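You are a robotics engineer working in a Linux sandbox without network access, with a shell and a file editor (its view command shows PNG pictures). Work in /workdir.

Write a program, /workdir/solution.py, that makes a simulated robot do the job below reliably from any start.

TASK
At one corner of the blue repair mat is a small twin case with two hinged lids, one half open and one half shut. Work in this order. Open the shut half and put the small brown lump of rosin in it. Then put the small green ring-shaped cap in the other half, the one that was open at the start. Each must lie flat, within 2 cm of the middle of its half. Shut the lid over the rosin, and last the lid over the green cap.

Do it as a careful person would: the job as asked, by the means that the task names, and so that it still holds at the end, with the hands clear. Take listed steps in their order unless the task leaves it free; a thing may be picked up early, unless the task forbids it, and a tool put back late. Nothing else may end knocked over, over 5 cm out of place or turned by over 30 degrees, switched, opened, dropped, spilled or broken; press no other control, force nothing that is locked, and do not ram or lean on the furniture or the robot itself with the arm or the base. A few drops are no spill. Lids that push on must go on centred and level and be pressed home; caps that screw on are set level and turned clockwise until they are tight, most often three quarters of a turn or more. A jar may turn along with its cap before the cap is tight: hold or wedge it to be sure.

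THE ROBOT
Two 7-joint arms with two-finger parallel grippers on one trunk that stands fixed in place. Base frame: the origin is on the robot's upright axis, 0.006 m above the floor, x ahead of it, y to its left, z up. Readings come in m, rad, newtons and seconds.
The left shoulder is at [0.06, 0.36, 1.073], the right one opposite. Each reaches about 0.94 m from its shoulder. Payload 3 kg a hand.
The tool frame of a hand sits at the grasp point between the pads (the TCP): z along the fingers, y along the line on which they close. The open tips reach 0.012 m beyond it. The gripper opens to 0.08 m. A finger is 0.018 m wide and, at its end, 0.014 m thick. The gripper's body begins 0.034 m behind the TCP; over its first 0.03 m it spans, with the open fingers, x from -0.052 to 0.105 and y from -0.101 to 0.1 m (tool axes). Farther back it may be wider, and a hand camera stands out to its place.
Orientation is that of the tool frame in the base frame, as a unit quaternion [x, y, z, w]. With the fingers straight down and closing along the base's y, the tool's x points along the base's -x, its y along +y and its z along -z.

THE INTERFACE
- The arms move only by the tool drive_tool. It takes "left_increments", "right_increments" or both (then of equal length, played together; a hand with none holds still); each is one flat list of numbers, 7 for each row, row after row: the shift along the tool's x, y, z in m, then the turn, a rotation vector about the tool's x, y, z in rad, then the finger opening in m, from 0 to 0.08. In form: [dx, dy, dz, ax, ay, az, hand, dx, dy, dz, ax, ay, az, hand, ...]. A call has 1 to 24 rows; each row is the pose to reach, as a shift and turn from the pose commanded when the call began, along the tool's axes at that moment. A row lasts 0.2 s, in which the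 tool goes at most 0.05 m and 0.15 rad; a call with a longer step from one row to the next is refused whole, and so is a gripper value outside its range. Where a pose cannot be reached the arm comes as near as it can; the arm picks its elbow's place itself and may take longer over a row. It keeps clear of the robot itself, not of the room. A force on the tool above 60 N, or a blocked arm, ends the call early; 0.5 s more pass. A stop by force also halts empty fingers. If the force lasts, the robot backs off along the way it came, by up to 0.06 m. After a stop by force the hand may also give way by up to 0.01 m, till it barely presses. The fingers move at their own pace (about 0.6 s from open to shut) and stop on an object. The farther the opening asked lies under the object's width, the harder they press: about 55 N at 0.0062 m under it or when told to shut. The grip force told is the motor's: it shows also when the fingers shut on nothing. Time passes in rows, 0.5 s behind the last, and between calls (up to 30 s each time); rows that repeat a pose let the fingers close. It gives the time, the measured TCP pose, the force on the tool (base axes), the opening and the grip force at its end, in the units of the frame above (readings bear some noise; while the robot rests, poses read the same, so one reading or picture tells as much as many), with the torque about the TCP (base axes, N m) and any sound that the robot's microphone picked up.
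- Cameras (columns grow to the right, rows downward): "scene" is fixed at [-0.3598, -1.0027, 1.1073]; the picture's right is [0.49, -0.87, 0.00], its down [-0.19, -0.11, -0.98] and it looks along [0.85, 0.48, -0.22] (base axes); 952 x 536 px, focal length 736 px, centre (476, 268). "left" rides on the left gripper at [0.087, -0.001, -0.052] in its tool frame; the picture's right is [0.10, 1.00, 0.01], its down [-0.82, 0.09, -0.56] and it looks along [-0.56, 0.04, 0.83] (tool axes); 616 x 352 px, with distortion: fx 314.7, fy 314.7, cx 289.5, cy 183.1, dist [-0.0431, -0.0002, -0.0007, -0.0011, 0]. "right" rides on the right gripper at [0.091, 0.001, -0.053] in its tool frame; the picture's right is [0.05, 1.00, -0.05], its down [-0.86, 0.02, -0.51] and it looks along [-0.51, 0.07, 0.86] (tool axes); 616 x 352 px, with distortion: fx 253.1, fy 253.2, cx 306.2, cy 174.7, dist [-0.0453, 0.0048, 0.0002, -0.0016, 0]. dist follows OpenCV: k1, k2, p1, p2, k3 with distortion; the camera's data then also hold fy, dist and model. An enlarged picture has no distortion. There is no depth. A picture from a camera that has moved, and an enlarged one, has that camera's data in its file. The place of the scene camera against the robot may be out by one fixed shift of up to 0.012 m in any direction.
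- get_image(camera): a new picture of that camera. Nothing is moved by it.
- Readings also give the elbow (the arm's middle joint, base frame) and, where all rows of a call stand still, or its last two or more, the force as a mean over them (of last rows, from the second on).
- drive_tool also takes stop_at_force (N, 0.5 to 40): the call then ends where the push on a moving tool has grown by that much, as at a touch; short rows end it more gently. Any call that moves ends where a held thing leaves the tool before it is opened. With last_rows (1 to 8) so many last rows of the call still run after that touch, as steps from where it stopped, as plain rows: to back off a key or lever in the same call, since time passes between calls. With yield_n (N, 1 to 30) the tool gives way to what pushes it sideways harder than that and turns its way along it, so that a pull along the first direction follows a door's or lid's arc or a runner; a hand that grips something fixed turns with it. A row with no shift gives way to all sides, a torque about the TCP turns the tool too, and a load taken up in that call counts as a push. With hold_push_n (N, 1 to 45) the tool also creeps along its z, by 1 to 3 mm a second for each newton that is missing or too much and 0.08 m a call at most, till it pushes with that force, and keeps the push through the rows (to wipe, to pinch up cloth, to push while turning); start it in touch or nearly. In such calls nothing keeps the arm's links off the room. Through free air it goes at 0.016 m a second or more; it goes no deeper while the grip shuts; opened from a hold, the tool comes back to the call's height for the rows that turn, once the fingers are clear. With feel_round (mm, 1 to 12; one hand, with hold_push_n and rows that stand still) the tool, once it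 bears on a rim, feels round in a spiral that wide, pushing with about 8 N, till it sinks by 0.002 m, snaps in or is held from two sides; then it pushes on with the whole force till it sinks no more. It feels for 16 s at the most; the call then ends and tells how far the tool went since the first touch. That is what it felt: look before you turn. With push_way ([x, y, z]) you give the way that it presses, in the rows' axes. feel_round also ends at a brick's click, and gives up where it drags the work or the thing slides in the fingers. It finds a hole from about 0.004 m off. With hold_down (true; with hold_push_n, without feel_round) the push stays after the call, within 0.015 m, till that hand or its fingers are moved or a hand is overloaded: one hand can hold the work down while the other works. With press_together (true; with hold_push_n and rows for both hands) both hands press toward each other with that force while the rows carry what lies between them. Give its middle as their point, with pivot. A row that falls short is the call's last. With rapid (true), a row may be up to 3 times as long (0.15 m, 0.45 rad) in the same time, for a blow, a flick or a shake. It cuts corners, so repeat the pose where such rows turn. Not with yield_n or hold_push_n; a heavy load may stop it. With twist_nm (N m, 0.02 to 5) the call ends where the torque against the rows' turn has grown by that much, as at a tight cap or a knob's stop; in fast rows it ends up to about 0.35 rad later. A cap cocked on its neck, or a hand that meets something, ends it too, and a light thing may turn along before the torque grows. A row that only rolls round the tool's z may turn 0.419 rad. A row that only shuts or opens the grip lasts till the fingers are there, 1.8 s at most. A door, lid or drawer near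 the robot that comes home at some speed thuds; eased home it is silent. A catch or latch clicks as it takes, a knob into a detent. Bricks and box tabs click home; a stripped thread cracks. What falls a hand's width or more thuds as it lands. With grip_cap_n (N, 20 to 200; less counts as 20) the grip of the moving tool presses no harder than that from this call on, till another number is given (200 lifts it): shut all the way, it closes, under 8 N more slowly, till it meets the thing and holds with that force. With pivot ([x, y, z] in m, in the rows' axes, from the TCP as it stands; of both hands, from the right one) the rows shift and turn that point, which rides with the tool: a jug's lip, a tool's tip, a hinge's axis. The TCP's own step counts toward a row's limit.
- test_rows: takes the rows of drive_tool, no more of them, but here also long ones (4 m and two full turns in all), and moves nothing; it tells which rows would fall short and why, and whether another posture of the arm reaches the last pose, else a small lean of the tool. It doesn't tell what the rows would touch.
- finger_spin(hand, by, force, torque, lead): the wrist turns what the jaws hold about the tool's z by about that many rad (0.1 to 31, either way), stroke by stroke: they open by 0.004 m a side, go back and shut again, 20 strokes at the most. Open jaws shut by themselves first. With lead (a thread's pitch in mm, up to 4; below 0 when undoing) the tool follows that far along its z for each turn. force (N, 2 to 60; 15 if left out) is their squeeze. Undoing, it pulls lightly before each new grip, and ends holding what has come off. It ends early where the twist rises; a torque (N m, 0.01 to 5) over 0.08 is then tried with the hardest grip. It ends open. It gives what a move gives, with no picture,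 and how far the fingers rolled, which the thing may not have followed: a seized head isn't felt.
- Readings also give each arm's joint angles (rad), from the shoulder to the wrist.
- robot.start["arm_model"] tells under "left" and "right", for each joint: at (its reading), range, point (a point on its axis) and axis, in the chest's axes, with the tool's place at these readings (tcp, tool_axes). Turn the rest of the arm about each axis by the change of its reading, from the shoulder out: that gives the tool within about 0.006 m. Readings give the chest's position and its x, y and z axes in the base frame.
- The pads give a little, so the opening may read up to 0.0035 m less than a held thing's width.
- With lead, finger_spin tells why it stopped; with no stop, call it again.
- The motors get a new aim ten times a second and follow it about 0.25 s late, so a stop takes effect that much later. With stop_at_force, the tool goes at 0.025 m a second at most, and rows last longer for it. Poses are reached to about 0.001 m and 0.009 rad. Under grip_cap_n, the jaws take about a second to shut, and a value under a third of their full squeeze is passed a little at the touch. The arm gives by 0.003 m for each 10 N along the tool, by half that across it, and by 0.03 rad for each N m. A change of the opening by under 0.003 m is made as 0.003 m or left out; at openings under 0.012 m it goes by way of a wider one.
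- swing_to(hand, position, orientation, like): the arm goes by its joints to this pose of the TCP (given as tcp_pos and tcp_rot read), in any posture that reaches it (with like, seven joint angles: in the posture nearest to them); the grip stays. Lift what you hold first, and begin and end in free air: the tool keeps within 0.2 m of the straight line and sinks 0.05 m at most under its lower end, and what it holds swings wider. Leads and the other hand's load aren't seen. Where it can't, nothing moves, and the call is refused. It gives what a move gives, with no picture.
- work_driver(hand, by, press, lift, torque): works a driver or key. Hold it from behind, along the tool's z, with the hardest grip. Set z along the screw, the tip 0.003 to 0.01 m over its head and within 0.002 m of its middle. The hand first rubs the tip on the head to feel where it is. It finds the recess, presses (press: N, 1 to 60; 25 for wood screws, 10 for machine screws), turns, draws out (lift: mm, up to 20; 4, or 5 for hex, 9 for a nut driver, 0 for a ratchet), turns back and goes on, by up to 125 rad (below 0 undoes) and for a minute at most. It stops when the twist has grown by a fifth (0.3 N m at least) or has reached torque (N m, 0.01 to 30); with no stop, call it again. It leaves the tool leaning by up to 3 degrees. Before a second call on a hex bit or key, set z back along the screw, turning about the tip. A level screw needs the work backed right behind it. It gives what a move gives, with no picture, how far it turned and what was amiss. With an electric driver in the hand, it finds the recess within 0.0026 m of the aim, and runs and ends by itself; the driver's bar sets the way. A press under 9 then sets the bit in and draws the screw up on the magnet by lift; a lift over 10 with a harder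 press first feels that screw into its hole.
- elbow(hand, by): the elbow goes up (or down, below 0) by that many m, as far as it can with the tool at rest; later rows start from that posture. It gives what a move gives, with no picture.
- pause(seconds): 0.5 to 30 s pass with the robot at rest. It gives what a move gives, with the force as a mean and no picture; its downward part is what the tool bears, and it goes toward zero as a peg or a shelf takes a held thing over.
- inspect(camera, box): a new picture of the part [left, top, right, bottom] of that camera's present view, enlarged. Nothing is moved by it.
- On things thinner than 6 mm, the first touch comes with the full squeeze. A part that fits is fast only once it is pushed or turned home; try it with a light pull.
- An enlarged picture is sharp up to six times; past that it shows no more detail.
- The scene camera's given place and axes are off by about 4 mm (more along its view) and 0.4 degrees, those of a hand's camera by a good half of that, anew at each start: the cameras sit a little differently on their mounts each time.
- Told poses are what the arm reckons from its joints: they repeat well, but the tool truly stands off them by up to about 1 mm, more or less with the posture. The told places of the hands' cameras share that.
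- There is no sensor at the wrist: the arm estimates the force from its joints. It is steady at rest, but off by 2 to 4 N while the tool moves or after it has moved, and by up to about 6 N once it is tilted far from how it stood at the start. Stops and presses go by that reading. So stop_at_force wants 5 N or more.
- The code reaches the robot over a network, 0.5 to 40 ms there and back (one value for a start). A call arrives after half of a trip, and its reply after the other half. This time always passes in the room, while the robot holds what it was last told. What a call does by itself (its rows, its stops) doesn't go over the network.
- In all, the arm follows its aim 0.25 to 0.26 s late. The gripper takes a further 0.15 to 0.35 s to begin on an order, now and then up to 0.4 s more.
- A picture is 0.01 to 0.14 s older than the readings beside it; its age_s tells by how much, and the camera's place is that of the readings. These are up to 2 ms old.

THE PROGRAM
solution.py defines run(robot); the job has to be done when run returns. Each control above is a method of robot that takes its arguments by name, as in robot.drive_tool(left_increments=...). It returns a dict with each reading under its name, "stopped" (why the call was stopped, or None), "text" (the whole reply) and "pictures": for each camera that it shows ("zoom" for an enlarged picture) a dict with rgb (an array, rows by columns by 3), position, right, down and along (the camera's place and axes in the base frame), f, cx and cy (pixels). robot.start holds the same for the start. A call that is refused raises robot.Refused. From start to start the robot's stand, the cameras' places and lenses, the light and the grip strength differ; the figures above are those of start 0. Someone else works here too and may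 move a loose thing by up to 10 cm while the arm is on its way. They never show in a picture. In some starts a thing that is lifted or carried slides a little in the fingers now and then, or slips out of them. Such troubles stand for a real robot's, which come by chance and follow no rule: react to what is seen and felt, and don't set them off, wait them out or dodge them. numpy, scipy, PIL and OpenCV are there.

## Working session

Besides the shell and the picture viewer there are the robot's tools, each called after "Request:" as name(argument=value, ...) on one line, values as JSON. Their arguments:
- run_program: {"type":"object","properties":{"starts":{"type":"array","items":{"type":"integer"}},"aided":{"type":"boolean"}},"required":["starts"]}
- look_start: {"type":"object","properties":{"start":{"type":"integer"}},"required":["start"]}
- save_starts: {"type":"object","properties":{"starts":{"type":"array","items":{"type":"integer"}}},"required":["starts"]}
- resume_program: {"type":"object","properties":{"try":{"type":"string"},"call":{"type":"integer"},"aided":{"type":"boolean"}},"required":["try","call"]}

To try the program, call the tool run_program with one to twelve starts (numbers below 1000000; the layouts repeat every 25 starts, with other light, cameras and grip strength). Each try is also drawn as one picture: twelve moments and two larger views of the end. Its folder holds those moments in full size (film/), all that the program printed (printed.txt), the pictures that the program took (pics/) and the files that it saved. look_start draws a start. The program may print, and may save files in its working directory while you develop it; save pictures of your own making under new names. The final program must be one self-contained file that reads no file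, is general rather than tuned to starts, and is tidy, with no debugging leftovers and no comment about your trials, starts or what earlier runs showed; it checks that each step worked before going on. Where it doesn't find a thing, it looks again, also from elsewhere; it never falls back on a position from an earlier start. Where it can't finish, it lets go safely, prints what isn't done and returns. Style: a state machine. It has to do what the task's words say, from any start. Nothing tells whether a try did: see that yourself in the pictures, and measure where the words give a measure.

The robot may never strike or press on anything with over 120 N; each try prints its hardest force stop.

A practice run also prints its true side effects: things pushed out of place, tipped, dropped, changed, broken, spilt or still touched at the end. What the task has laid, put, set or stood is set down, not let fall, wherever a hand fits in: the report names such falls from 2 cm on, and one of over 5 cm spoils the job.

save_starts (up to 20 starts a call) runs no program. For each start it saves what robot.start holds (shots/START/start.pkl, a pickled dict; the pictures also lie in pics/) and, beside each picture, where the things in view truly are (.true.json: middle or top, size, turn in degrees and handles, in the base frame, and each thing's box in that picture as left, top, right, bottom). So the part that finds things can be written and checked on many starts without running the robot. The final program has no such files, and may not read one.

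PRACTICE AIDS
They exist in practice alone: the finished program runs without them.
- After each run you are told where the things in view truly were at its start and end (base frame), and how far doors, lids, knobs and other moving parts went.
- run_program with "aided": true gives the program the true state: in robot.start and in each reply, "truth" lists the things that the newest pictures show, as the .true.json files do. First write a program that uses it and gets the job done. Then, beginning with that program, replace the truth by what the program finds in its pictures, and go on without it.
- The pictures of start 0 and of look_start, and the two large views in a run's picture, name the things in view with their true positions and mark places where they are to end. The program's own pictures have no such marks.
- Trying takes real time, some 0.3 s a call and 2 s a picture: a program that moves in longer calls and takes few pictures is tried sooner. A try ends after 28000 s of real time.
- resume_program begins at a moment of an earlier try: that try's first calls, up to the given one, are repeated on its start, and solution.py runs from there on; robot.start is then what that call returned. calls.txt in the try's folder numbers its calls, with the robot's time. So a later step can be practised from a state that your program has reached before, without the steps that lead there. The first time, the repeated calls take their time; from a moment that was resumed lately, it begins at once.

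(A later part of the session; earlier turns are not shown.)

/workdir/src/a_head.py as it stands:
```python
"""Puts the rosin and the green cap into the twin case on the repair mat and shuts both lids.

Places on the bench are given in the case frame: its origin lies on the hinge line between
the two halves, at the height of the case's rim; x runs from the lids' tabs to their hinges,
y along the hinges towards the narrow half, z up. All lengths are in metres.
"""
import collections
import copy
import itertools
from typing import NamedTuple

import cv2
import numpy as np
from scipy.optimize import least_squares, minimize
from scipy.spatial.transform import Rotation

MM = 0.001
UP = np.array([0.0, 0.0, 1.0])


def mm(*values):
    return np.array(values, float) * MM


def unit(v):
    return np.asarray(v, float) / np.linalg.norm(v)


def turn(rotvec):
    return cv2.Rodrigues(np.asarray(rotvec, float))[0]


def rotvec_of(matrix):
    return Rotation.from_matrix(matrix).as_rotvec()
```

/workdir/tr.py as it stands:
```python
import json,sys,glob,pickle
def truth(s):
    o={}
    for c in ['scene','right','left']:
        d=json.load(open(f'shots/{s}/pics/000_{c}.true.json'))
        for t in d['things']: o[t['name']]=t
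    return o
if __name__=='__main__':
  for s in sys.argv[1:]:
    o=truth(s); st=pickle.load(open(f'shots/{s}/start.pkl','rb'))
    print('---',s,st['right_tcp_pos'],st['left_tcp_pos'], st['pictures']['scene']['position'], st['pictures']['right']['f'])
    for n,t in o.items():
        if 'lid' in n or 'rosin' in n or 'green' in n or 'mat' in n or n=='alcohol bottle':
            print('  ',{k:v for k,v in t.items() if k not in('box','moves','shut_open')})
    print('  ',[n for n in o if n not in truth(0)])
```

```bash
cd /workdir && cat dev/x7.py; cat dev/hook.py
```

```text
LEVER_OPENING = 45 * MM
TOE, HEEL = mm(-8.6, -22.5, 11.6), mm(0, 36.5, 11.6)
GIVE = mm(0.15, 0.2, 0.35)

def pry_catch(self):
    arm = self.arm
    T0 = _true().moved(0, 0, -0.8 * MM)
    def at(p, F=None): return (F or self.frame).from_base(arm.pose.position + arm.pose.axes @ p)
    def wrench(): return np.append(arm.force, arm.torque)
    def lag(): return np.degrees(rotvec_of(arm.aim.axes @ arm.pose.axes.T) @ self.frame.axes)
    def say(*w0):
        a, b = arm.pose.axes @ TOE, arm.pose.axes @ HEEL
        w = wrench() - zero
        m, r = (w[3:] - np.cross(b, w[:3])) @ T0.axes, (a - b) @ T0.axes
        _log('      want', *w0, 'HL', np.round(np.array([-m[2], m[1]]) / 0.06), 'toe', at(TOE, T0) * 1000, 'heel', at(HEEL, T0) * 1000, 'lag', lag())
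    def toe_at(point, axes): return Pose(self.frame.to_base(point - axes @ TOE), self.frame.axes @ axes)
    axes = turn(UP * np.radians(-4)) @ attitude(90, 6.5)
    path, = self.choose([(0, [*self.over_to(toe_at(mm(-43.5, -61, 12), axes)), toe_at(mm(-43.5, -61, 6), axes), toe_at(mm(-43.5, -56, 0), axes)])], "the shut lid")
    self.drive(path[:3], opening=LEVER_OPENING)
    arm.travel(path[3], rest=2)
    zero = wrench()
    self.lower(12 * MM); say('touch')
    rim_height = self.frame.to_base(at(HEEL))[2] + 5.8 * MM
    self.frame, self.mount = fit_case(self.matches, rim_height)
    arm.move(toe_at(mm(-43.5, -56, 0.5), axes), step=1.5 * MM); say('lid')
    def press(side, pitch, twist):
        miss = (arm.force - zero[:3]) @ self.frame.axes - [0, -side, 42]
        shift = self.frame.axes @ (GIVE * miss * min(1, 20 / np.linalg.norm(miss)))
        aim = arm.aim.turned_about(arm.aim.position, self.frame.axes @ np.radians([0, -pitch, twist]))
        return arm.move(Pose(aim.position + shift, aim.axes), step=2.5 * MM)
    for side, pitch, twist in ((5, 0.6, 0), (12, 0.7, 0.6), (20, 0.5, 1), (20, 0.3, 1), (20, 0, 1)):
        press(side, pitch, twist); say('seat')
    first, twist = lag()[1], 0
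    for _ in range(16):
        load = first - lag()[1]
        more = max(0, 0.8 * (load + 0.8) - twist); twist += more
        stopped = press(20, 0.8, more); say('lift')
        if stopped or at(TOE)[2] > 3.2 * MM or load > 6: break
    arm.move(arm.pose, step=3 * MM, angle=0.03); say('ease')
    arm.travel(Pose(arm.pose.position + self.frame.axes @ mm(0, -4, 2), arm.pose.axes), step=3 * MM)
    arm.travel(arm.pose.raised(0.03))
Job.pry_catch = pry_catch


# ======== development wrapper (never part of the final program)
import pickle, time, traceback, inspect as _insp
np.set_printoptions(precision=1, suppress=True, linewidth=200)
_f = open('out.txt', 'w'); _S = {'T': {}, 'rec': [], 'job': None, 't': 0}
def _log(*a): print(*a, file=_f, flush=True)
def _true():
    T = _S['T']
    try:
        O = (np.array(T['left screw box lid']['pivot']) + T['right screw box lid']['pivot']) / 2
        d = O - T['silicone repair mat']['centre']
        return Frame(*O, np.arctan2(d[1], d[0]) - np.arctan2(156.7, 150))
    except KeyError: return None
def _take(r):
    for t in r.get('truth') or []: _S['T'][t['name']] = t
class _Robot:
    def __init__(s, r): s._r = r; s.start = r.start; s.Refused = r.Refused; _take(r.start)
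    def __getattr__(s, n):
        def call(**k):
            r = getattr(s._r, n)(**k); _take(r); _S['t'] = r.get('t', _S['t']); _S['r'] = r
            return r
        return call
def _wrap(owner, name, after=None, before=None):
    g = owner[name] if isinstance(owner, dict) else getattr(owner, name)
    def w(*a, **k):
        if before: before(*a, **k)
        r = g(*a, **k)
        if after: after(r, *a, **k)
        return r
    w.__name__ = name
    if isinstance(owner, dict): owner[name] = w
    else: setattr(owner, name, w)
def _shift(j):
    t = _true()
    if t is None: return ''
    t0 = _S.setdefault('t0', t)
    return '(%d %d %d)' % tuple(np.rint(t0.from_base(t.origin) * 1000))
def _play(r, arm, poses, opening=None, **k):
    j = _S['job']
    if j.arm is not arm: return _log('  idle', arm.side, arm.pose.position * 1000, r)
    A = j.frame.axes.T @ arm.pose.axes
    _S['rec'].append(('play', tuple(arm.aim), tuple(arm.pose), arm.joints, arm.force, arm.torque, arm.chain.place(arm.joints)[1:], j.frame.__dict__))
    heard = [l for l in _S['r']['text'].split('\n') if l.startswith('heard')]
    _log('  t%.1f n%d tips' % (_S['t'], len(poses)), j.tips() * 1000, 'att', np.degrees([np.arctan2(-A[1, 0], -A[0, 0]), np.arcsin(A[0, 2]), np.arcsin(A[1, 2])]), 'w%.1f g%.0f' % (arm.width * 1000, _S['r'][arm.side + '_grip_force']), 'F', arm.force @ j.frame.axes, 'M', arm.torque @ j.frame.axes, 'q4 %.2f' % arm.joints[3], 'lid', _S['T'].get('right screw box lid', {}).get('now'), _shift(j), (r or '')[11:75].replace(' hand)', ')').replace('the force on the tool changed by as much', 'touch'), *heard)
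_wrap(Arm, 'play', _play)
_wrap(Arm, 'take_posture', lambda r, a, q: _log('  posture got', a.joints.round(2).tolist()), lambda a, q: _log('  posture', a.joints.round(2).tolist(), q.round(2).tolist()))
def _ferr(f):
    t = _true()
    return '' if t is None else (t.from_base(f.origin) * 1000, round(float(np.degrees(np.angle(np.exp(1j * (f.yaw - t.yaw))))), 1))
_wrap(globals(), 'find_mat', lambda r, v: _log('  mat', r and _ferr(r)))
_wrap(globals(), 'fit_case', lambda r, m, h=None: (_log('  fit', _ferr(r[0]), 'mount', r[1] * 1000, 'res', np.array([np.median(abs(x.errors(*r))) for x in m])), _S['rec'].append(('fit', r[0].__dict__, r[1], h))))
_wrap(Job, 'match_case', lambda r, j, d, m: (_log('  match %.2f' % r.share, _ferr(r.frame)), _S['rec'].append(('match', r.view.__dict__, r.frame.__dict__, m, [a for a in j.angles.values()], dict(_S['T'])))))
def _lid(r, v, f, h):
    t = _S['T'].get(('right' if h is WIDE else 'left') + ' screw box lid', {}).get('now')
    _log('  lid', h.name, r, 'true', t); _S['rec'].append(('lid', v.__dict__, f.__dict__, h.name, t, r))
_wrap(globals(), 'lid_angle', _lid)
def _item(r, v, f, it, lo, hi, *a, **k):
    t = _S['T'].get('rosin lump' if it is ROSIN else 'green tube cap')
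    _log('  item', it.name, [(x.centre[:2] * 1000, round(float(x.heading)), round(float(x.misfit), 2)) for x in r[:3]], 'true', t and (f.from_base(t['centre']) * 1000, round(t['yaw'] - float(np.degrees(f.yaw))), t['tilt']))
    _S['rec'].append(('item', v.__dict__, f.__dict__, it.name, lo, hi, t, r and tuple(r[0][:3])))
_wrap(globals(), 'find_item', _item)
for _n, _g in list(vars(Job).items()):
    if callable(_g) and len(_insp.signature(_g).parameters) == 1 and _n not in ('tips', 'holding', 'left_tip_height', 'grasp_options', 'run', 'look_at_case'):
        _wrap(Job, _n, before=lambda j, n=_n: _log('STATE', n, 't', _S['t']))
def run(robot):
    j = _S['job'] = Job(_Robot(robot))
    try: j.run()
    except Exception: _log(traceback.format_exc()); print('CRASH')
    _log('END', j.to_do, dict(j.visits))
    pickle.dump(_S['rec'], open('rec.pkl', 'wb'))
```

```bash
cd /workdir && cat src/b_vision.py src/c_fit.py
```

```text
# ---------------------------------------------------------------- the shapes of the work

TABLE_Z, FLOOR_Z, TRAY_Z, RIM_Z, LID_Z = mm(-9.5, -5.8, -2.8, 0.0, 2.2)
LID_LENGTH, TAB_RADIUS = mm(46.5, 5.7)
HINGE = mm(0, 0, 0.8)
CASE_MIDDLE = mm(-35, -5, 0)
MAT_OUTLINE = mm([0, 68], [-300, 68], [-300, -382], [0, -382], [0, -283], [-80, -283],
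                 [-94, -271], [-94, -60], [0, -60])
TRAYS = (mm(-83.5, -48.1, -60.6, -9.0), mm(-83.5, -48.1, -7.8, 40.2))
BOX_FRONT, BOX_BACK = mm(-47.5, -2.1)
WALL = 2.0 * MM


class Half(NamedTuple):
    """One half of the case, with the y of its two outer sides."""
    name: str
    right: float
    left: float

    @property
    def middle(self):
        return np.array([(BOX_FRONT + BOX_BACK) / 2, (self.right + self.left) / 2, FLOOR_Z])

    @property
    def inside(self):
        """The length and width between its walls."""
        return np.array([BOX_BACK - BOX_FRONT, self.left - self.right]) - 2 * WALL


WIDE = Half("wide half", *mm(-57.7, 3.8))
NARROW = Half("narrow half", *mm(5.4, 47.3))


class Frame:
    """A level frame, given in the robot's base frame."""

    def __init__(self, x, y, z, yaw):
        self.origin = np.array([x, y, z])
        self.yaw = yaw
        self.axes = turn(UP * yaw)

    def to_base(self, points):
        return self.origin + np.asarray(points) @ self.axes.T

    def from_base(self, points):
        return (np.asarray(points) - self.origin) @ self.axes

    def moved(self, x, y, z, yaw=0.0):
        return Frame(*self.to_base([x, y, z]), self.yaw + yaw)


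# ---------------------------------------------------------------- seeing

class View:
    """A picture with its camera. Pixel coordinates count from the first pixel's middle."""

    def __init__(self, picture):
        self.rgb = np.ascontiguousarray(picture["rgb"], dtype=np.uint8)
        self.position = np.array(picture["position"], float)
        self.axes = np.array([picture["right"], picture["down"], picture["along"]], float).T
        self.focal = np.array([picture["f"], picture.get("fy", picture["f"])], float)
        self.centre = np.array([picture["cx"], picture["cy"]], float) - 0.5
        self.lens = np.array(picture.get("dist", np.zeros(5)), float)
        self.size = np.array(self.rgb.shape[1::-1])

    def remounted(self, mount):
        """The same view with the camera shifted and turned on its bracket."""
        view = copy.copy(self)
        view.position = self.position + self.axes @ mount[:3]
        view.axes = self.axes @ turn(mount[3:])
        return view

    def scale_at(self, point):
        """Pixels per metre at a point in the base frame."""
        return self.focal[0] / max((point - self.position) @ self.axes[:, 2], 0.03)

    def project(self, points):
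        """Pixels of points in the base frame, and whether the picture covers them."""
        local = (points - self.position) @ self.axes
        depth = np.maximum(local[..., 2], 0.01)
        x, y = local[..., 0] / depth, local[..., 1] / depth
        k1, k2, p1, p2, k3 = self.lens
        r2 = np.minimum(x * x + y * y, 4.0)
        gain = 1 + r2 * (k1 + r2 * (k2 + r2 * k3))
        bent = np.stack([x * gain + 2 * p1 * x * y + p2 * (r2 + 2 * x * x),
                         y * gain + 2 * p2 * x * y + p1 * (r2 + 2 * y * y)], -1)
        pixels = bent * self.focal + self.centre
        covered = (depth > 0.01) & (r2 < 4.0) & np.all((pixels >= 0) & (pixels <= self.size - 1), -1)
        return pixels, covered

    def sample(self, image, points):
        """Values of an image of this view at a two-dimensional array of points."""
        pixels, covered = self.project(points)
        return sample(image, pixels), covered


def sample(image, pixels):
    grid = np.clip(pixels, -1e4, 1e4).astype(np.float32)
    return cv2.remap(image, grid, None, cv2.INTER_LINEAR, borderMode=cv2.BORDER_REPLICATE)


def level_grid(xs, ys, z):
    x, y = np.meshgrid(xs, ys, indexing="ij")
    return np.stack([x, y, np.full_like(x, z)], -1)


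def is_blue(rgb, least_saturation=90):
    hue, saturation, value = cv2.split(cv2.cvtColor(rgb, cv2.COLOR_RGB2HSV))
    return (hue > 86) & (hue < 115) & (saturation > least_saturation) & (value > 45)


def is_wood(rgb):
    hue, saturation, value = cv2.split(cv2.cvtColor(rgb, cv2.COLOR_RGB2HSV))
    return (hue > 6) & (hue < 34) & (saturation > 60) & (value > 70)


def mat_template(step):
    """Points on and round the mat, and for each how much it belongs to the mat (0 to 1)."""
    low, high = MAT_OUTLINE.min(0) - 0.06, MAT_OUTLINE.max(0) + 0.06
    points = level_grid(np.arange(low[0], high[0], step), np.arange(low[1], high[1], step), FLOOR_Z)
    outline = MAT_OUTLINE.astype(np.float32)
    depth = [cv2.pointPolygonTest(outline, (float(x), float(y)), True) for x, y, _ in points.reshape(-1, 3)]
    return points, np.clip(np.reshape(depth, points.shape[:2]) / step + 0.5, 0, 1).astype(np.float32)


def mat_evidence(rgb):
    """Per pixel, the evidence for 'on the mat' and for 'beside it'. Clutter tells little."""
    blue, wood = is_blue(rgb, 150), is_wood(rgb)
    evidence = np.stack([1.2 * blue - 0.8 * wood - 0.2, 0.3 * wood - 1.0 * blue], -1)
    return cv2.GaussianBlur(evidence.astype(np.float32), (0, 0), 1.5)


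def find_mat(views):
    """The case frame, to about a centimetre, from the mat's outline; None if it is not seen."""
    layers = [(view, mat_evidence(view.rgb)) for view in views]

    def evidence_at(points):
        samples = [view.sample(evidence, points) for view, evidence in layers]
        return sum(values * covered[..., None] for values, covered in samples)

    step, half = 0.012, 110
    points, inside = mat_template(step)
    weights = np.stack([inside, 1 - inside], -1)
    span = np.arange(-half, half) * step
    guesses = []
    for z in np.arange(0.6, 0.96, 0.025):
        plan = evidence_at(level_grid(span, span, z))
        for degrees in range(-180, 180, 6):
            turned = cv2.warpAffine(plan, cv2.getRotationMatrix2D((half, half), -degrees, 1), plan.shape[:2])
            _, score, _, (column, row) = cv2.minMaxLoc(cv2.matchTemplate(turned, weights, cv2.TM_CCORR))
            yaw = np.radians(degrees)
            origin = turn(UP * yaw) @ (np.array([span[row], span[column], z]) - points[0, 0])
            guesses.append((score, np.append(origin, yaw)))
    points, inside = mat_template(0.004)
    weights = np.stack([inside, 1 - inside], -1)

    def misfit(pose):
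        return -float(np.sum(evidence_at(Frame(*pose).to_base(points)) * weights))

    fits = []
    for _, pose in sorted(guesses, key=lambda guess: -guess[0])[:3]:
        simplex = pose + np.vstack([np.zeros(4), np.diag([0.012, 0.012, 0.012, 0.04])])
        fits.append(minimize(misfit, pose, method="Nelder-Mead",
                             options={"initial_simplex": simplex, "xatol": 3e-4, "fatol": 1.0}))
    best = min(fits, key=lambda fit: fit.fun)
    return Frame(*best.x) if -best.fun > 0.3 * inside.sum() else None


def edge(start, end, z):
    """Rows of point and direction along an edge that has a bright top face on its left."""
    start, end = np.append(start, z), np.append(end, z)
    length = np.linalg.norm(end - start)
    along = (end - start) / length
    points = start + np.arange(4 * MM, length - 3 * MM, 2.5 * MM)[:, None] * along
    return np.hstack([points, np.tile(along, (len(points), 1))])


def outline(x0, x1, y0, y1, z, hole=False):
    corners = [(x0, y0), (x1, y0), (x1, y1), (x0, y1)][::-1 if hole else 1]
    return np.vstack([edge(corners[i - 1], corners[i], z) for i in range(4)])


def rim(x0, x1, y0, y1, z):
    return np.vstack([outline(x0, x1, y0, y1, z), outline(x0 + WALL, x1 - WALL, y0 + WALL, y1 - WALL, z, True)])


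def case_edges(lid_angles):
    """The edges of the case, of the trays before it and of the mat round it."""
    parts = [rim(*tray, TRAY_Z) for tray in TRAYS]
    for half, angle in lid_angles.items():
        if angle < 1:
            parts.append(outline(-LID_LENGTH, 0.0, half.right, half.left, LID_Z))
        elif angle < 25:
            parts.append(edge([0.0, half.right], [0.0, half.left], LID_Z))
        elif angle > 80:
            parts.append(rim(BOX_FRONT, BOX_BACK, half.right, half.left, RIM_Z))
    nook = MAT_OUTLINE[-2]
    parts.append(edge(MAT_OUTLINE[0], MAT_OUTLINE[0] - mm(90, 0), FLOOR_Z))
    parts.append(edge(nook - mm(0, 40), nook, FLOOR_Z))
    return np.vstack(parts)


def edge_strength(view, pixels_per_mm):
    """The picture's gradient of blue, levelled so that strong edges do not outvote weak ones."""
    blue = np.maximum(view.rgb @ np.array([-0.5, 0.5, 0.5], np.float32), 0)
    blue = cv2.GaussianBlur(np.log(blue + 25), (0, 0), 0.3 * pixels_per_mm)
    gradient = np.stack(np.gradient(blue)[::-1], -1) * pixels_per_mm
    return (gradient / (np.linalg.norm(gradient, axis=-1, keepdims=True) + 0.13)).astype(np.float32)


def edges_in_picture(view, frame, edges):
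    """Pixels and normals of the edges in the picture, and which of them it covers."""
    points, directions = edges[..., :3], edges[..., 3:]
    pixels, covered = view.project(frame.to_base(points))
    along = view.project(frame.to_base(points + directions * MM))[0] - pixels
    across = along[..., ::-1] * [1, -1]
    return pixels, across / (np.linalg.norm(across, axis=-1, keepdims=True) + 1e-9), covered


def slide_edges(view, frame, edges, strength, scale, doubt):
    """The frame, within doubt of the given one, whose edges lie best on those of the picture."""
    reach = int(doubt * scale)
    padded = cv2.copyMakeBorder(strength, reach, reach + 1, reach, reach + 1, cv2.BORDER_CONSTANT)
    middle = frame.to_base(CASE_MIDDLE)
    ray = unit(middle - view.position)
    best_score, best = -np.inf, frame
    for depth, yaw in itertools.product(np.arange(-doubt, doubt + MM, 2 * MM), (-0.015, 0.0, 0.015)):
        trial = Frame(*(frame.origin + ray * depth), frame.yaw + yaw)
        pixels, across, covered = edges_in_picture(view, trial, edges)
        score = np.zeros((2 * reach + 1, 2 * reach + 1), np.float32)
        for (column, row), (nx, ny) in zip(np.rint(pixels[covered]).astype(int), across[covered].tolist()):
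            window = padded[row:row + 2 * reach + 1, column:column + 2 * reach + 1]
            score += window[..., 0] * nx + window[..., 1] * ny
        _, peak, _, place = cv2.minMaxLoc(score)
        if peak > best_score:
            distance = (middle + ray * depth - view.position) @ view.axes[:, 2]
            shift = view.axes[:, :2] @ ((np.array(place) - reach) * distance / view.focal)
            best_score, best = peak, Frame(*(trial.origin + shift), trial.yaw)
    return best


class EdgeMatch:
    """The places in one picture at which the edges of the case are seen."""

    def __init__(self, view, frame, edges, doubt):
        self.view = view
        scale = view.scale_at(frame.to_base(CASE_MIDDLE))
        strength = edge_strength(view, scale * MM)
        frame = slide_edges(view, frame, edges, strength, scale, doubt)
        for window in mm(1.4, 0.9, 0.6):
            pixels, across, covered = edges_in_picture(view, frame, edges)
            offsets = np.linspace(-window, window, 41) * scale
            probes = pixels[:, None] + offsets[None, :, None] * across[:, None]
            profile = np.sum(sample(strength, probes) * across[:, None], -1)
            peak = profile.argmax(1)
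            found = covered & (profile.max(1) > 0.25) & (peak > 0) & (peak < 40)
            self.points, self.across = edges[found, :3], across[found]
            self.pixels = probes[np.arange(len(peak)), peak][found]
            self.share = found.sum() / len(edges)
            if self.share < 0.1:
                break
            step = least_squares(lambda s, f=frame: self.errors(f.moved(*s), np.zeros(6)), np.zeros(4),
                                 loss="soft_l1", f_scale=0.5, x_scale=MM).x
            frame = frame.moved(*step)
        self.frame = frame

    def at_height(self, height):
        """The case frame that fits this picture, given the height of the rim."""
        rise = height - self.frame.origin[2]
        fit = least_squares(lambda s: self.errors(self.frame.moved(s[0], s[1], rise, s[2]), np.zeros(6)),
                            np.zeros(3), loss="soft_l1", f_scale=0.5, x_scale=MM)
        return self.frame.moved(fit.x[0], fit.x[1], rise, fit.x[2])

    def errors(self, frame, mount):
        pixels, _ = self.view.remounted(mount).project(frame.to_base(self.points))
        return np.sum((pixels - self.pixels) * self.across, 1)


def fit_case(matches, height=None):
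    """The case frame and the camera's offset on its bracket that explain several pictures."""
    frame = matches[0].frame
    spread = np.array([0.003, 0.003, 0.004, 0.005, 0.005, 0.005])

    def errors(x):
        moved = frame.moved(*x[:4])
        felt = 0.0 if height is None else (moved.origin[2] - height) / (0.01 * MM)
        seen = np.concatenate([match.errors(moved, x[4:]) for match in matches])
        return np.concatenate([seen / (1 + (seen / 0.5) ** 2) ** 0.25, 2 * x[4:] / spread, [felt]])

    x = least_squares(errors, np.zeros(10), x_scale=MM).x
    return frame.moved(*x[:4]), x[4:]


def lid_point(radius, degrees, y, above=0.0):
    """A point on a lid that stands open by so many degrees, in the case frame."""
    return HINGE + turn([0.0, np.radians(degrees), 0.0]) @ ([-radius, y, above] - HINGE)


def lid_angle(view, frame, half):
    """How many degrees a lid stands open; None where it is not made out.

    At the right angle its outline shows, its face is plain blue, and so much of the rim is
    seen as it leaves free. Angles at which the camera would see it edge on tell nothing.
    """
    frame = frame.moved(*HINGE)
    camera = frame.from_base(view.position)
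    angles = np.arange(0.0, 112.0, 0.5)
    angles = angles[np.abs(angles - np.degrees(np.arctan2(camera[2], -camera[0]))) > 7]
    hinged = np.array([turn([0.0, np.radians(angle), 0.0]).T for angle in angles])
    strength = edge_strength(view, view.scale_at(frame.to_base(half.middle)) * MM)

    def contrast(edges):
        pixels, across, covered = edges_in_picture(view, frame, edges)
        return covered * np.sum(sample(strength, pixels) * across, -1)

    border = outline(-LID_LENGTH, 0.0, half.right, half.left, LID_Z - HINGE[2])
    border = border[(border[:, 0] < -12 * MM) & (np.abs(border[:, 1] - half.middle[1]) > TAB_RADIUS)]
    outlined = contrast((border.reshape(-1, 3) @ hinged).reshape(len(angles), -1, 6))
    outlined[angles > 20] = np.abs(outlined[angles > 20])

    face = level_grid(np.linspace(2 * MM - LID_LENGTH, -3 * MM, 30), np.linspace(half.right + 2 * MM, half.left - 2 * MM, 30), MM)
    pixels, _ = view.project(frame.to_base(face.reshape(-1, 3) @ hinged))
    marred = np.sum(sample(strength, pixels) ** 2, -1) + sample(np.float32(~is_blue(view.rgb)), pixels)

    mouth = outline(BOX_FRONT + WALL, BOX_BACK - WALL, half.right + WALL, half.left - WALL, RIM_Z - HINGE[2], hole=True)
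    points, eye = mouth[:, :3] @ hinged.transpose(0, 2, 1), (hinged @ camera)[:, None]
    x, y, _ = np.moveaxis(points + (eye - points) * points[..., 2:] / (points - eye)[..., 2:], -1, 0)
    hidden = (eye[..., 2] > 0) & (x > -LID_LENGTH) & (y > half.right) & (y < half.left)

    score = outlined.mean(1) - marred.mean(1) + np.mean(~hidden * (contrast(mouth[None]) - 0.2), 1)
    return angles[score.argmax()] if score.max() > 0.36 else None


class Item(NamedTuple):
    """A thing to put away: its range of hue (0 to 180), its rough size and its half."""
    name: str
    hues: tuple
    length: float
    width: float
    height: float
    half: Half


ROSIN = Item("rosin", (2, 30), *mm(17.3, 13.0, 6.2), WIDE)
CAP = Item("green cap", (35, 84), *mm(15.0, 15.0, 4.0), NARROW)


class Sighting(NamedTuple):
    """Where an item lies in the case frame, with the points of other things near it."""
    centre: np.ndarray
    heading: float
    misfit: float
    clutter: np.ndarray


def blobs_of(mask):
    """The patches of a mask, each with its convex hull."""
    mask = cv2.morphologyEx(mask.astype(np.uint8), cv2.MORPH_OPEN, np.ones((3, 3), np.uint8))
    contours, tree = cv2.findContours(mask, cv2.RETR_CCOMP, cv2.CHAIN_APPROX_SIMPLE)
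    return [(contour, cv2.convexHull(contour)) for i, contour in enumerate(contours) if tree[0, i, 3] < 0]


def find_item(view, frame, item, low, high):
    """The patches between two corners on the bench that are like the item, the likeliest first.

    A place counts where the item's colour shows both near its foot and near its top, which
    gives its true outline from any slant. On wood, the rosin stands out by being darker.
    """
    step = 0.5 * MM
    grid = level_grid(np.arange(low[0], high[0], step), np.arange(low[1], high[1], step), FLOOR_Z + item.height / 2)
    smooth = cv2.GaussianBlur(view.rgb, (0, 0), 0.7)
    tinted = True
    for rise in (-0.3, 0.3, 0.0):
        rgb, covered = view.sample(smooth, frame.to_base(grid + UP * rise * item.height))
        hue, saturation, value = cv2.split(cv2.cvtColor(rgb, cv2.COLOR_RGB2HSV))
        tinted &= covered & (hue >= item.hues[0]) & (hue <= item.hues[1]) & (saturation > 35) & (value > 15)
    blue, wood = is_blue(rgb), is_wood(rgb)
    near_wood = cv2.blur(np.float32(wood * value), (81, 81)) / (cv2.blur(np.float32(wood), (81, 81)) + 1e-3)
    disc = cv2.getStructuringElement(cv2.MORPH_ELLIPSE, (7, 7))
    sightings = []
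    for mask in (tinted, *(tinted & (value < share * near_wood) for share in (0.92, 0.84, 0.76))):
        for contour, hull in blobs_of(mask):
            area = cv2.contourArea(contour) * step ** 2
            if not 0.25 < area / (item.length * item.width) < 1.8:
                continue
            blob = cv2.fillConvexPoly(np.zeros_like(value), hull, 1)
            points = grid[blob > 0]
            centre = points.mean(0)
            variances, directions = np.linalg.eigh(np.cov(points[:, :2].T))
            width, length = 4 * np.sqrt(variances)
            near = cv2.dilate(blob, disc, iterations=2) > 0
            ring = (cv2.dilate(blob, disc, iterations=4) > 0) & ~near
            misfit = (abs(np.log(length / item.length)) + abs(np.log(width / item.width))
                      + 3 * (1 - area / (cv2.contourArea(hull) * step ** 2)) + 0.25 * (1 - blue[ring].mean()))
            clutter = grid[covered & ~blue & ~wood & ~near][::4]
            clutter = clutter[np.linalg.norm(clutter - centre, axis=1) < 0.045]
            heading = np.degrees(np.arctan2(directions[1, 1], directions[0, 1]))
            sightings.append(Sighting(centre, heading, misfit, clutter))
    distinct = []
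    for seen in sorted(sightings, key=lambda seen: seen.misfit):
        if seen.misfit < 1.3 and all(np.linalg.norm(seen.centre - other.centre) > 8 * MM for other in distinct):
            distinct.append(seen)
    return distinct
```

```bash
cd /workdir && cat dev/fake.py; cat dev/sm.py; cat lg xl xm; ls runs; ./xl runs/028* | cut -c1-200
```

```text
import sys,pickle,numpy as np,io,contextlib,time
sys.path.insert(0,'/workdir')
from tr import truth
exec(''.join(open('/workdir/src/'+n).read() for n in ('a_head.py','b_vision.py','c_fit.py','d_arm.py','e_job.py')))
np.set_printoptions(precision=1,suppress=True,linewidth=200)
def true_frame(T):
    O=(np.array(T['left screw box lid']['pivot'])+T['right screw box lid']['pivot'])/2
    d=O-T['silicone repair mat']['centre']
    return Frame(*O,np.arctan2(d[1],d[0])-np.arctan2(156.7,150))
class Rob:
    class Refused(Exception): pass
def play(self,poses,opening=None,**k):
    j=self.job
    if opening is not None:
        self.opening=opening; st=j.st
        block={'pry_catch':.061,'lift_lid':.061}.get(st,0)
        if st in('pick_item','carry_item'): block=j.item.width-0.001
        self.width=min(max(opening,block),0.08)
    for p in poses:
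        q=self.chain.follow(self.joints,p)
        if q is None:
            low=self.chain.low.copy(); self.chain.low[3]=0.62; q=self.chain.follow(self.joints,p); self.chain.low[:]=low
            if q is None: j.notes.append('UNREACH '+j.st); return None
        self.joints=q; self.pose=self.aim=p
        r=room_left(self.chain.balls(q),j.frame,np.vstack([TALL_THINGS,BENCH]))[:len(TALL_THINGS)]
        if r.min()<j.room[0]: j.room=(r.min(),int(r.argmin()),j.st)
        if j.arm is self:
            o=[a for a in j.arms if a is not self][0]; j.gap=min(j.gap,gap_between(self.chain.balls(q),o.chain.balls(o.joints)))
    if j.verbose: print('   ',j.st,j.tips()*1000 if j.arm else '',j.att() if j.arm else '',np.round(self.joints,2).tolist())
Arm.play=play
def tp(a,q): a.job.notes.append('sw%.2f'%(q-a.joints)[2]); a.joints=q
Arm.take_posture=tp
class Fake(Job):
    verbose=sys.argv[-1]=='v'
    def att(s):
        A=s.frame.axes.T@s.arm.pose.axes; return np.round(np.degrees([np.arctan2(-A[1,0],-A[0,0]),np.arcsin(A[0,2]),np.arcsin(A[1,2])])).astype(int).tolist()
    def go(s,frame,places):
        s.frame=frame; s.places=places; s.notes=[]; s.room=(1,0,''); s.gap=1; s.angles[NARROW]=110.
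        for a in s.arms: a.job=s
        state=s.choose_arm; s.cpu=0
        try:
            while state:
                s.st=state.__name__; t=time.process_time(); state=state(); s.cpu=max(s.cpu,time.process_time()-t)
        except Trouble as t: s.notes.append('FAIL %s: %s'%(s.st,t))
    def survey_case(s):
        for p,y in SURVEY: s.go_to_view(p,y)
        return s.pry_catch
    def lower(s,d,**k):
        g={'pry_catch':-.005,'press_lid_home':.002}.get(s.st,FLOOR_Z)
        s.arm.clicked=s.st=='press_lid_home'
        if s.st=='carry_item':
            s.places[s.item]=np.append(s.tips()[:2],-.004)
            if s.item is CAP: g=0
        s.arm.move(s.arm.aim.raised(g-s.tips()[2])); s.notes.append(s.st[:4]+str(s.att()).replace(' ','')+(str(np.round(s.tips()[:2]*1000).astype(int)) if s.st in('carry_item','press_lid_home') else '')); return 'touch'
    def look_at_case(s):
        if s.st=='check_shutting' and not s.arm.clicked: s.notes.append('sw%s/%.0f>%.0f'%(str(s.att()).replace(' ',''),s.arm.width*1000,s.angles[s.half]))
        s.go_to_view(*CASE_VIEWS[0])
        if s.arm.clicked: s.angles[s.half]=0.
    def measure_lids(s,*h): return True
    def look_near(s,c,r): return Sighting(s.places[s.item],s.places['h'],0.1,np.zeros((0,3)))
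    def press_home(s): return True
    def search_item(s):
        s.attempt('find '+s.item.name,2); s.go_to_view(*SEARCH_VIEWS[0]); s.sighting=s.look_near(0,0); return s.measure_item
def one(a):
    s,seed=a; rng=np.random.default_rng(seed*100+s); k=float(seed>0)
    r=Rob(); r.start=pickle.load(open(f'/workdir/shots/{s}/start.pkl','rb'))
    f=true_frame(truth(s)); d=k*rng.uniform(-1,1,4)*[.02,.02,.008,.08]; f=Frame(*(f.origin+d[:3]),f.yaw+d[3])
    global fit_case
    fit_case=lambda m,h=None:(f,np.zeros(6))
    j=Fake(r); pl={ROSIN:mm(-144,-75,-3),CAP:mm(-214,-83,-4),'h':90}
    if seed>1:
        for it in (ROSIN,CAP):
            pl[it]=pl[it]+[*rng.uniform(-.07,.07,2),0]; pl[it][1]=min(pl[it][1],-.055)
        pl['h']=rng.uniform(0,180)
    j.go(f,pl)
    return '%d/%d %s (%.0f %.0f %.0f°) room %.0f/%d/%s gap %.0f lifts %d cpu %.0f '%(s,seed,j.arm and j.arm.side[0],*f.origin[:2]*1000,np.degrees(f.yaw),j.room[0]*1000,j.room[1],j.room[2][:5],j.gap*1000,j.visits['lift the lid'],j.cpu),j.notes
if __name__=='__main__':
    from multiprocessing import Pool
    S=eval(sys.argv[1]); seeds=eval(sys.argv[2]); mode=sys.argv[3] if len(sys.argv)>3 else ''
    Fake.verbose=mode=='v'
    n=0
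    for h,notes in Pool().imap(one,[(s,k) for s in S for k in seeds]):
        bad=[x for x in notes if x[:4] in('FAIL','UNRE')]; n+=1
        if mode!='q': print(h,*notes)
        elif bad: print(h,*sorted(set(bad)))
    print(n,'done')
import sys,re,pickle,numpy as np
np.set_printoptions(precision=0,suppress=True)
for p in sys.argv[1:]:
    L=open(p+'/out.txt').read().split('\n'); out=[]; st=None; M=[]; F=[]
    for l in L:
        if l.startswith('STATE'):
            st=l.split()[1]
            if st=='pry_catch': M.append(0)
            if st=='press_lid_home': F.append([0,''])
            if st not in('find_bench','choose_arm','check_opening','check_item','next_item','check_shutting','measure_item'): out.append(st.split('_')[0][:6])
        m=re.search(r'g(\d+) F \[(.*?)\] M \[(.*?)\]',l)
        if m and st=='pry_catch' and int(m[1])>20: M[-1]=max(M[-1],-float(m[3].split()[0])); g=m[1]
        if m and st=='press_lid_home':
            F[-1][0]=max(F[-1][0],round(float(m[2].split()[2])))
            if 'click' in l: F[-1][1]='c'
        m=re.match(r'  lid (\w+) half (\S+) true (\S+)',l)
        if m and m[3]!='None' and (m[2]=='None' or abs(float(m[2])-float(m[3]))>6 or float(m[3])<15): out.append('<%s %s/%s>'%(m[1][0],m[2],m[3]))
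        if 'heard' in l and 'click' not in l: out.append(l[l.index('heard'):])
        if 'Traceback' in l: out.append('CRASH')
    R=[r for r in pickle.load(open(p+'/rec.pkl','rb')) if r[0]=='match' and 'right screw box lid' in r[5]]
    sh=(np.array(R[-1][5]['right screw box lid']['pivot'])-R[0][5]['right screw box lid']['pivot'])@R[0][2]['axes']*1000 if R else ''
    print(p[5:],' '.join(out),'| M',M,'g',M and g,'press',*['%d%s'%tuple(f) for f in F],'mat',sh[:2])
#!/bin/bash
# usage: lg <run-prefix> [from-state-regex]
d=$(ls -d /workdir/runs/$1* | tail -1)
cat $d/out.txt | tr -s ' ' | sed 's/array//g; s/\[ /[/g; s/ \]/]/g; s/ (right)//; s/ (left)//' | cut -c1-170 | awk -v p="${2:-.}" '$0~p{f=1} f'
#!/bin/bash
for d in "$@"; do echo == $d; awk '/  fit/{p=1} p' $d/out.txt | sed -e 's/ n[0-9]* tips \[[^]]*\]//' -e 's/q4 [0-9.]* //' | awk '/^      want/{sub(/^ +/,""); print prev, $0; prev=""; next} {if(prev!="")print prev; prev=$0} END{print prev}' | tr -s ' ' | cut -c1-260; done
#!/bin/bash
for d in "$@"; do echo == $d; ./xl $d | sed 's/ M \[[^]]*\]//; s/want //; s/^ t[0-9.]* //;' | awk '/touch HL/{p=1} p' | grep -v "fit\|^END"| cut -c1-200; done
002_start1
004_start1
005_start1
006_start1
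007_start1
008_start1
009_start4
010_start1
011_start1
012_start0
012_start1
012_start4
012_start6
013_start10
013_start12
013_start3
013_start4
013_start6
013_start8
014_start12
014_start13
014_start2
014_start26
014_start31
014_start8
015_start11
015_start14
015_start29
015_start5
015_start7
015_start9
016_start14
017_start5
018_start14
018_start5
019_start14
020_start14
021_start14
021_start8
022_start14
022_start29
023_start14
024_start14
024_start29
025_start14
025_start29
026_start14
027_start14
027_start29
028_start14
028_start29
== runs/028_start14
 fit (array([-0.2, 0.2, -0.5]), 0.4) mount [ 3.7 3.1 0.9 3.3 5.1 -3. ] res [0.3 0.3 0.4]
 t23.6 att [85.9 6.8 -0.6] w45.1 g0 F [-0.1 0.4 0.2] M [-0. 0. 0.] lid -0.0 (0 0 0) 
 t24.7 att [85.9 6.3 -0.5] w45.1 g0 F [ 0.2 -0.1 0.4] M [-0.1 0. 0.1] lid -0.0 (0 0 0) 
 t27.1 att [85.9 6.1 -0.5] w44.8 g0 F [ 0.6 -0. 1.7] M [-0.1 0.2 0.1] lid -0.0 (0 0 0) row 10 (right): touch as want touch HL [-1. 1.] toe [-43.3 -62. 0.7] heel [-102.4 -66.8 -5.6] lag [0. 0. 0.]
 fit (array([-0.2, 0.2, -0.6]), 0.4) mount [ 3.7 3. 1. 3.3 5.1 -3. ] res [0.3 0.3 0.4]
 t28.5 att [86. 6.5 -0.5] w45.1 g0 F [ 0.6 -5. 4.3] M [-0.1 0.1 0.1] lid -0.0 (0 0 0) want lid HL [ 2. -2.] toe [-43.2 -58. 0.7] heel [-102.2 -63. -6. ] lag [ 0. 0. -0.]
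 t29.6 att [85.9 7.1 -0.6] w45.1 g0 F [ -4.1 -11.7 18.9] M [0. 0.3 0.1] lid -0.0 (0 0 0) want seat HL [ 6. -7.] toe [-43.3 -58. 0.6] heel [-102.3 -62.9 -6.7] lag [0.2 0. 0.1]
 t30.7 att [86.1 7.3 0.1] w45.1 g0 F [ -4.6 -15.2 30.2] M [-0.1 0.7 -0. ] lid -0.0 (0 0 0) want seat HL [11. -7.] toe [-43.5 -57.9 0.5] heel [-102.5 -62.9 -7. ] lag [-0.5 -0.5 0.5]
 t31.6 att [86.2 7.3 0.1] w45.1 g1 F [ -5.3 -20.7 38. ] M [ 0. 1. -0.6] lid -0.0 (0 0 0) want seat HL [23. -7.] toe [-43.5 -57.7 0.4] heel [-102.5 -62.8 -7.1] lag [-0.5 -1. 1.4]
 t32.4 att [86.4 7.3 0.4] w45.1 g0 F [ -7. -20.9 41. ] M [ 0.1 1. -0.9] lid -0.0 (0 0 0) want seat HL [ 29. -10.] toe [-43.5 -57.7 0.5] heel [-102.4 -62.9 -7.1] lag [-0.8 -1.3 2.2]
 t33.1 att [86.5 7.3 0.7] w45.1 g1 F [ -4. -17.6 40. ] M [ 0.2 1.1 -1.3] lid -0.0 (0 0 0) want seat HL [34. -7.] toe [-43.6 -57.5 0.5] heel [-102.5 -62.8 -7.1] lag [-1.1 -1.3 3.1]
 t33.8 att [86.5 7.5 0.5] w45.1 g0 F [ -1.5 -19.5 42.2] M [ 0.2 1.7 -1.6] lid 0.1 (0 0 0) want lift HL [40. 3.] toe [-43.5 -57.5 0.6] heel [-102.3 -62.8 -7.2] lag [-0.9 -1.9 3.7]
 t34.5 att [86.6 7.6 0.7] w45.1 g1 F [ -0.4 -19.6 42.8] M [ 0.2 2. -1.8] lid 0.1 (0 0 0) want lift HL [43. 8.] toe [-43.6 -57.4 0.5] heel [-102.5 -62.8 -7.4] lag [-1.1 -2.7 4.1]
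 t35.2 att [86.5 7.6 0.8] w45.1 g1 F [ 2.9 -19.9 42.3] M [ 0.4 2.8 -2.3] lid 0.2 (0 0 0) want lift HL [52. 22.] toe [-43.6 -57.4 0.6] heel [-102.4 -62.7 -7.4] lag [-1.2 -3.4 4.8]
 t35.9 att [86.7 7.7 1. ] w45.1 g0 F [ 1.2 -18.8 41.6] M [ 0.3 2.9 -2.4] lid 0.2 (0 0 0) want lift HL [53. 24.] toe [-43.6 -57.3 0.6] heel [-102.4 -62.8 -7.5] lag [-1.4 -4.1 5.2]
 t36.6 att [86.8 7.8 1. ] w45.4 g1 F [ 2.3 -18.4 41.8] M [ 0.3 3.1 -2.7] lid 0.3 (0 0 0) want lift HL [57. 28.] toe [-43.6 -57.2 0.7] heel [-102.4 -62.7 -7.5] lag [-1.4 -4.8 5.6]
 t37.4 att [86.9 9.6 0.9] w45.6 g1 F [ -4.6 -25.3 48.7] M [ 0.6 1.2 -3.1] lid 2.5 (0 0 0) want lift HL [ 68. -10.] toe [-43.5 -56.9 2.5] heel [-102. -62.4 -7.5] lag [-1.4 -3.9 6.1]
 t38.3 att [87.3 12.3 0.9] w46.2 g3 F [ -3.2 -19.9 43.2] M [ 0.6 1.8 -2.8] lid 5.9 (0 0 0) want lift HL [60. 5.] toe [-43.7 -57. 4.8] heel [-101.7 -63. -7.9] lag [-1.6 -2. 5.7]
 t40.4 att [87. 11.9 0.8] w45.1 g0 F [-1.2 -2.1 5.6] M [ 0. 0.4 -0.3] lid 7.8 (0 0 0) want ease HL [9. 2.] toe [-44.3 -57.4 6.4] heel [-102.3 -63.1 -6. ] lag [ 0.1 -0.3 0.3]
 t41.3 att [87.1 12.6 1.1] w44.8 g0 F [0.1 3. 1.8] M [-0.1 0.3 -0.2] lid 8.4 (0 0 0) 
 t42.2 att [87.2 12.7 1. ] w45.1 g0 F [ 0.1 -0.1 0.1] M [-0. -0. -0.] lid 8.4 (0 0 0) 
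END ['open the shut half', 'put the rosin in', 'put the green cap in', 'shut the wide half', 'shut the narrow half'] {'find the blue mat': 1, 'make out the case': 1}
== runs/028_start29
 fit (array([ 0.1, 0.9, -1.1]), 0.0) mount [ 0.7 0.3 -1.1 5.6 1.5 -3.6] res [0.3 0.3 0.3]
 t25.8 att [86.2 6.6 -0.8] w45.0 g0 F [-0.8 -0.3 2.4] M [ 0.2 -0. -0.1] lid -0.0 (0 0 0) 
 t26.9 att [86.2 6.2 -0.2] w45.0 g0 F [-0.7 0.2 0.3] M [ 0.1 -0.1 -0.1] lid -0.0 (0 0 0) 
 t29.2 att [86.2 6.1 -0.1] w45.0 g0 F [-1.3 -0.2 2.1] M [ 0. -0.1 0. ] lid -0.0 (0 0 0) row 8 (left): touch as w want touch HL [-1. -1.] toe [-43.4 -60.1 0.6] heel [-102.5 -64.9 -5.7] lag [0. 0. 0.]
 fit (array([ 0.1, 0.9, -0.7]), 0.0) mount [ 0.8 0.5 -1.4 5.6 1.5 -3.5] res [0.3 0.3 0.3]
 t30.5 att [85.7 6.8 -0.7] w45.0 g0 F [-0.2 -3.3 2.9] M [0.1 0. 0.1] lid 0.0 (0 0 0) want lid HL [0. 1.] toe [-43.6 -56.9 0.8] heel [-102.7 -61.2 -6.2] lag [0.3 0.3 0.3]
 t31.8 att [85.8 6.8 -0.9] w45.4 g1 F [-2.7 -3.4 13.8] M [0.1 0.4 0.1] lid 0.0 (0 0 0) want seat HL [-1. -0.] toe [-43.3 -56.9 -0.2] heel [-102.4 -61.3 -7.2] lag [ 0.4 -0.3 0.2]
 t32.9 att [85.8 7. -0.5] w45.2 g1 F [-9. -4.5 27.2] M [ 0.2 0.8 -0.2] lid -0.0 (0 0 0) want seat HL [ 5. -2.] toe [-43.4 -57. -0. ] heel [-102.4 -61.3 -7.3] lag [ 0. -0.7 0.8]
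 t34.0 att [86. 7.4 -0.5] w45.2 g1 F [-7.2 -8.8 32.6] M [ 0.3 1.2 -0.4] lid 0.1 (0 0 0) want seat HL [12. 1.] toe [-43.4 -56.8 0.1] heel [-102.3 -61.3 -7.5] lag [ 0. -0.9 1.6]
 t35.0 att [86.1 7.5 -0.7] w45.2 g1 F [ -8.6 -11.5 39.2] M [ 0.3 1.4 -0.9] lid 0.1 (0 0 0) want seat HL [22. 0.] toe [-43.4 -56.6 0.1] heel [-102.3 -61.3 -7.6] lag [ 0.3 -1.1 2.5]
 t35.7 att [86.3 7.5 -0.4] w45.2 g2 F [ -4.3 -14.9 40.4] M [ 0.3 1.6 -1.4] lid 0.1 (0 0 0) want seat HL [31. 4.] toe [-43.4 -56.4 0.1] heel [-102.3 -61.3 -7.5] lag [-0. -1.1 3.3]
 t36.4 att [86.3 7.5 -0.3] w45.2 g1 F [ -2.7 -15. 39.6] M [ 0.4 1.8 -1.6] lid 0.2 (0 0 0) want lift HL [35. 9.] toe [-43.4 -56.4 0.2] heel [-102.3 -61.3 -7.6] lag [-0.1 -1.9 3.9]
 t37.2 att [86.4 7.8 -0.2] w45.2 g1 F [ 1.1 -17.8 39.8] M [ 0.4 2.2 -1.9] lid 0.3 (0 0 0) want lift HL [41. 16.] toe [-43.4 -56.4 0.3] heel [-102.3 -61.3 -7.7] lag [-0.2 -2.4 4.4]
 t37.9 att [86.4 8.9 -0.6] w45.5 g2 F [ -1. -18.2 43.3] M [ 0.5 2. -2.2] lid 1.5 (0 0 0) want lift HL [46. 10.] toe [-43.7 -56. 1.5] heel [-102.4 -60.9 -7.6] lag [ 0.1 -2.1 4.9]
 t38.6 att [86.6 11.2 -0.4] w46.0 g3 F [ -5.8 -17.8 46.8] M [ 0.6 1.4 -2. ] lid 4.6 (0 0 0) want lift HL [43. -2.] toe [-43.6 -56. 3.7] heel [-101.8 -61.2 -7.8] lag [-0.2 -0.6 4.6]
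 t41.1 att [86.1 11.1 -0.7] w45.1 g0 F [-1.3 -2.2 5.9] M [ 0.2 0.2 -0.1] lid 5.9 (0 0 0) want ease HL [3. 2.] toe [-43.7 -56.5 5. ] heel [-102. -61.2 -6.4] lag [ 0.2 -0.1 0.5]
 t42.1 att [86.1 11.3 -0.5] w45.0 g0 F [-0.8 2.6 3.2] M [ 0.1 0.1 -0.2] lid 6.2 (0 0 0) 
 t43.0 att [86.2 11.5 -0.6] w45.0 g0 F [-0.4 -1.1 0.8] M [0.1 0.1 0.1] lid 6.2 (0 0 0) 
END ['open the shut half', 'put the rosin in', 'put the green cap in', 'shut the wide half', 'shut the narrow half'] {'find the blue mat': 1, 'make out the case': 1}
```

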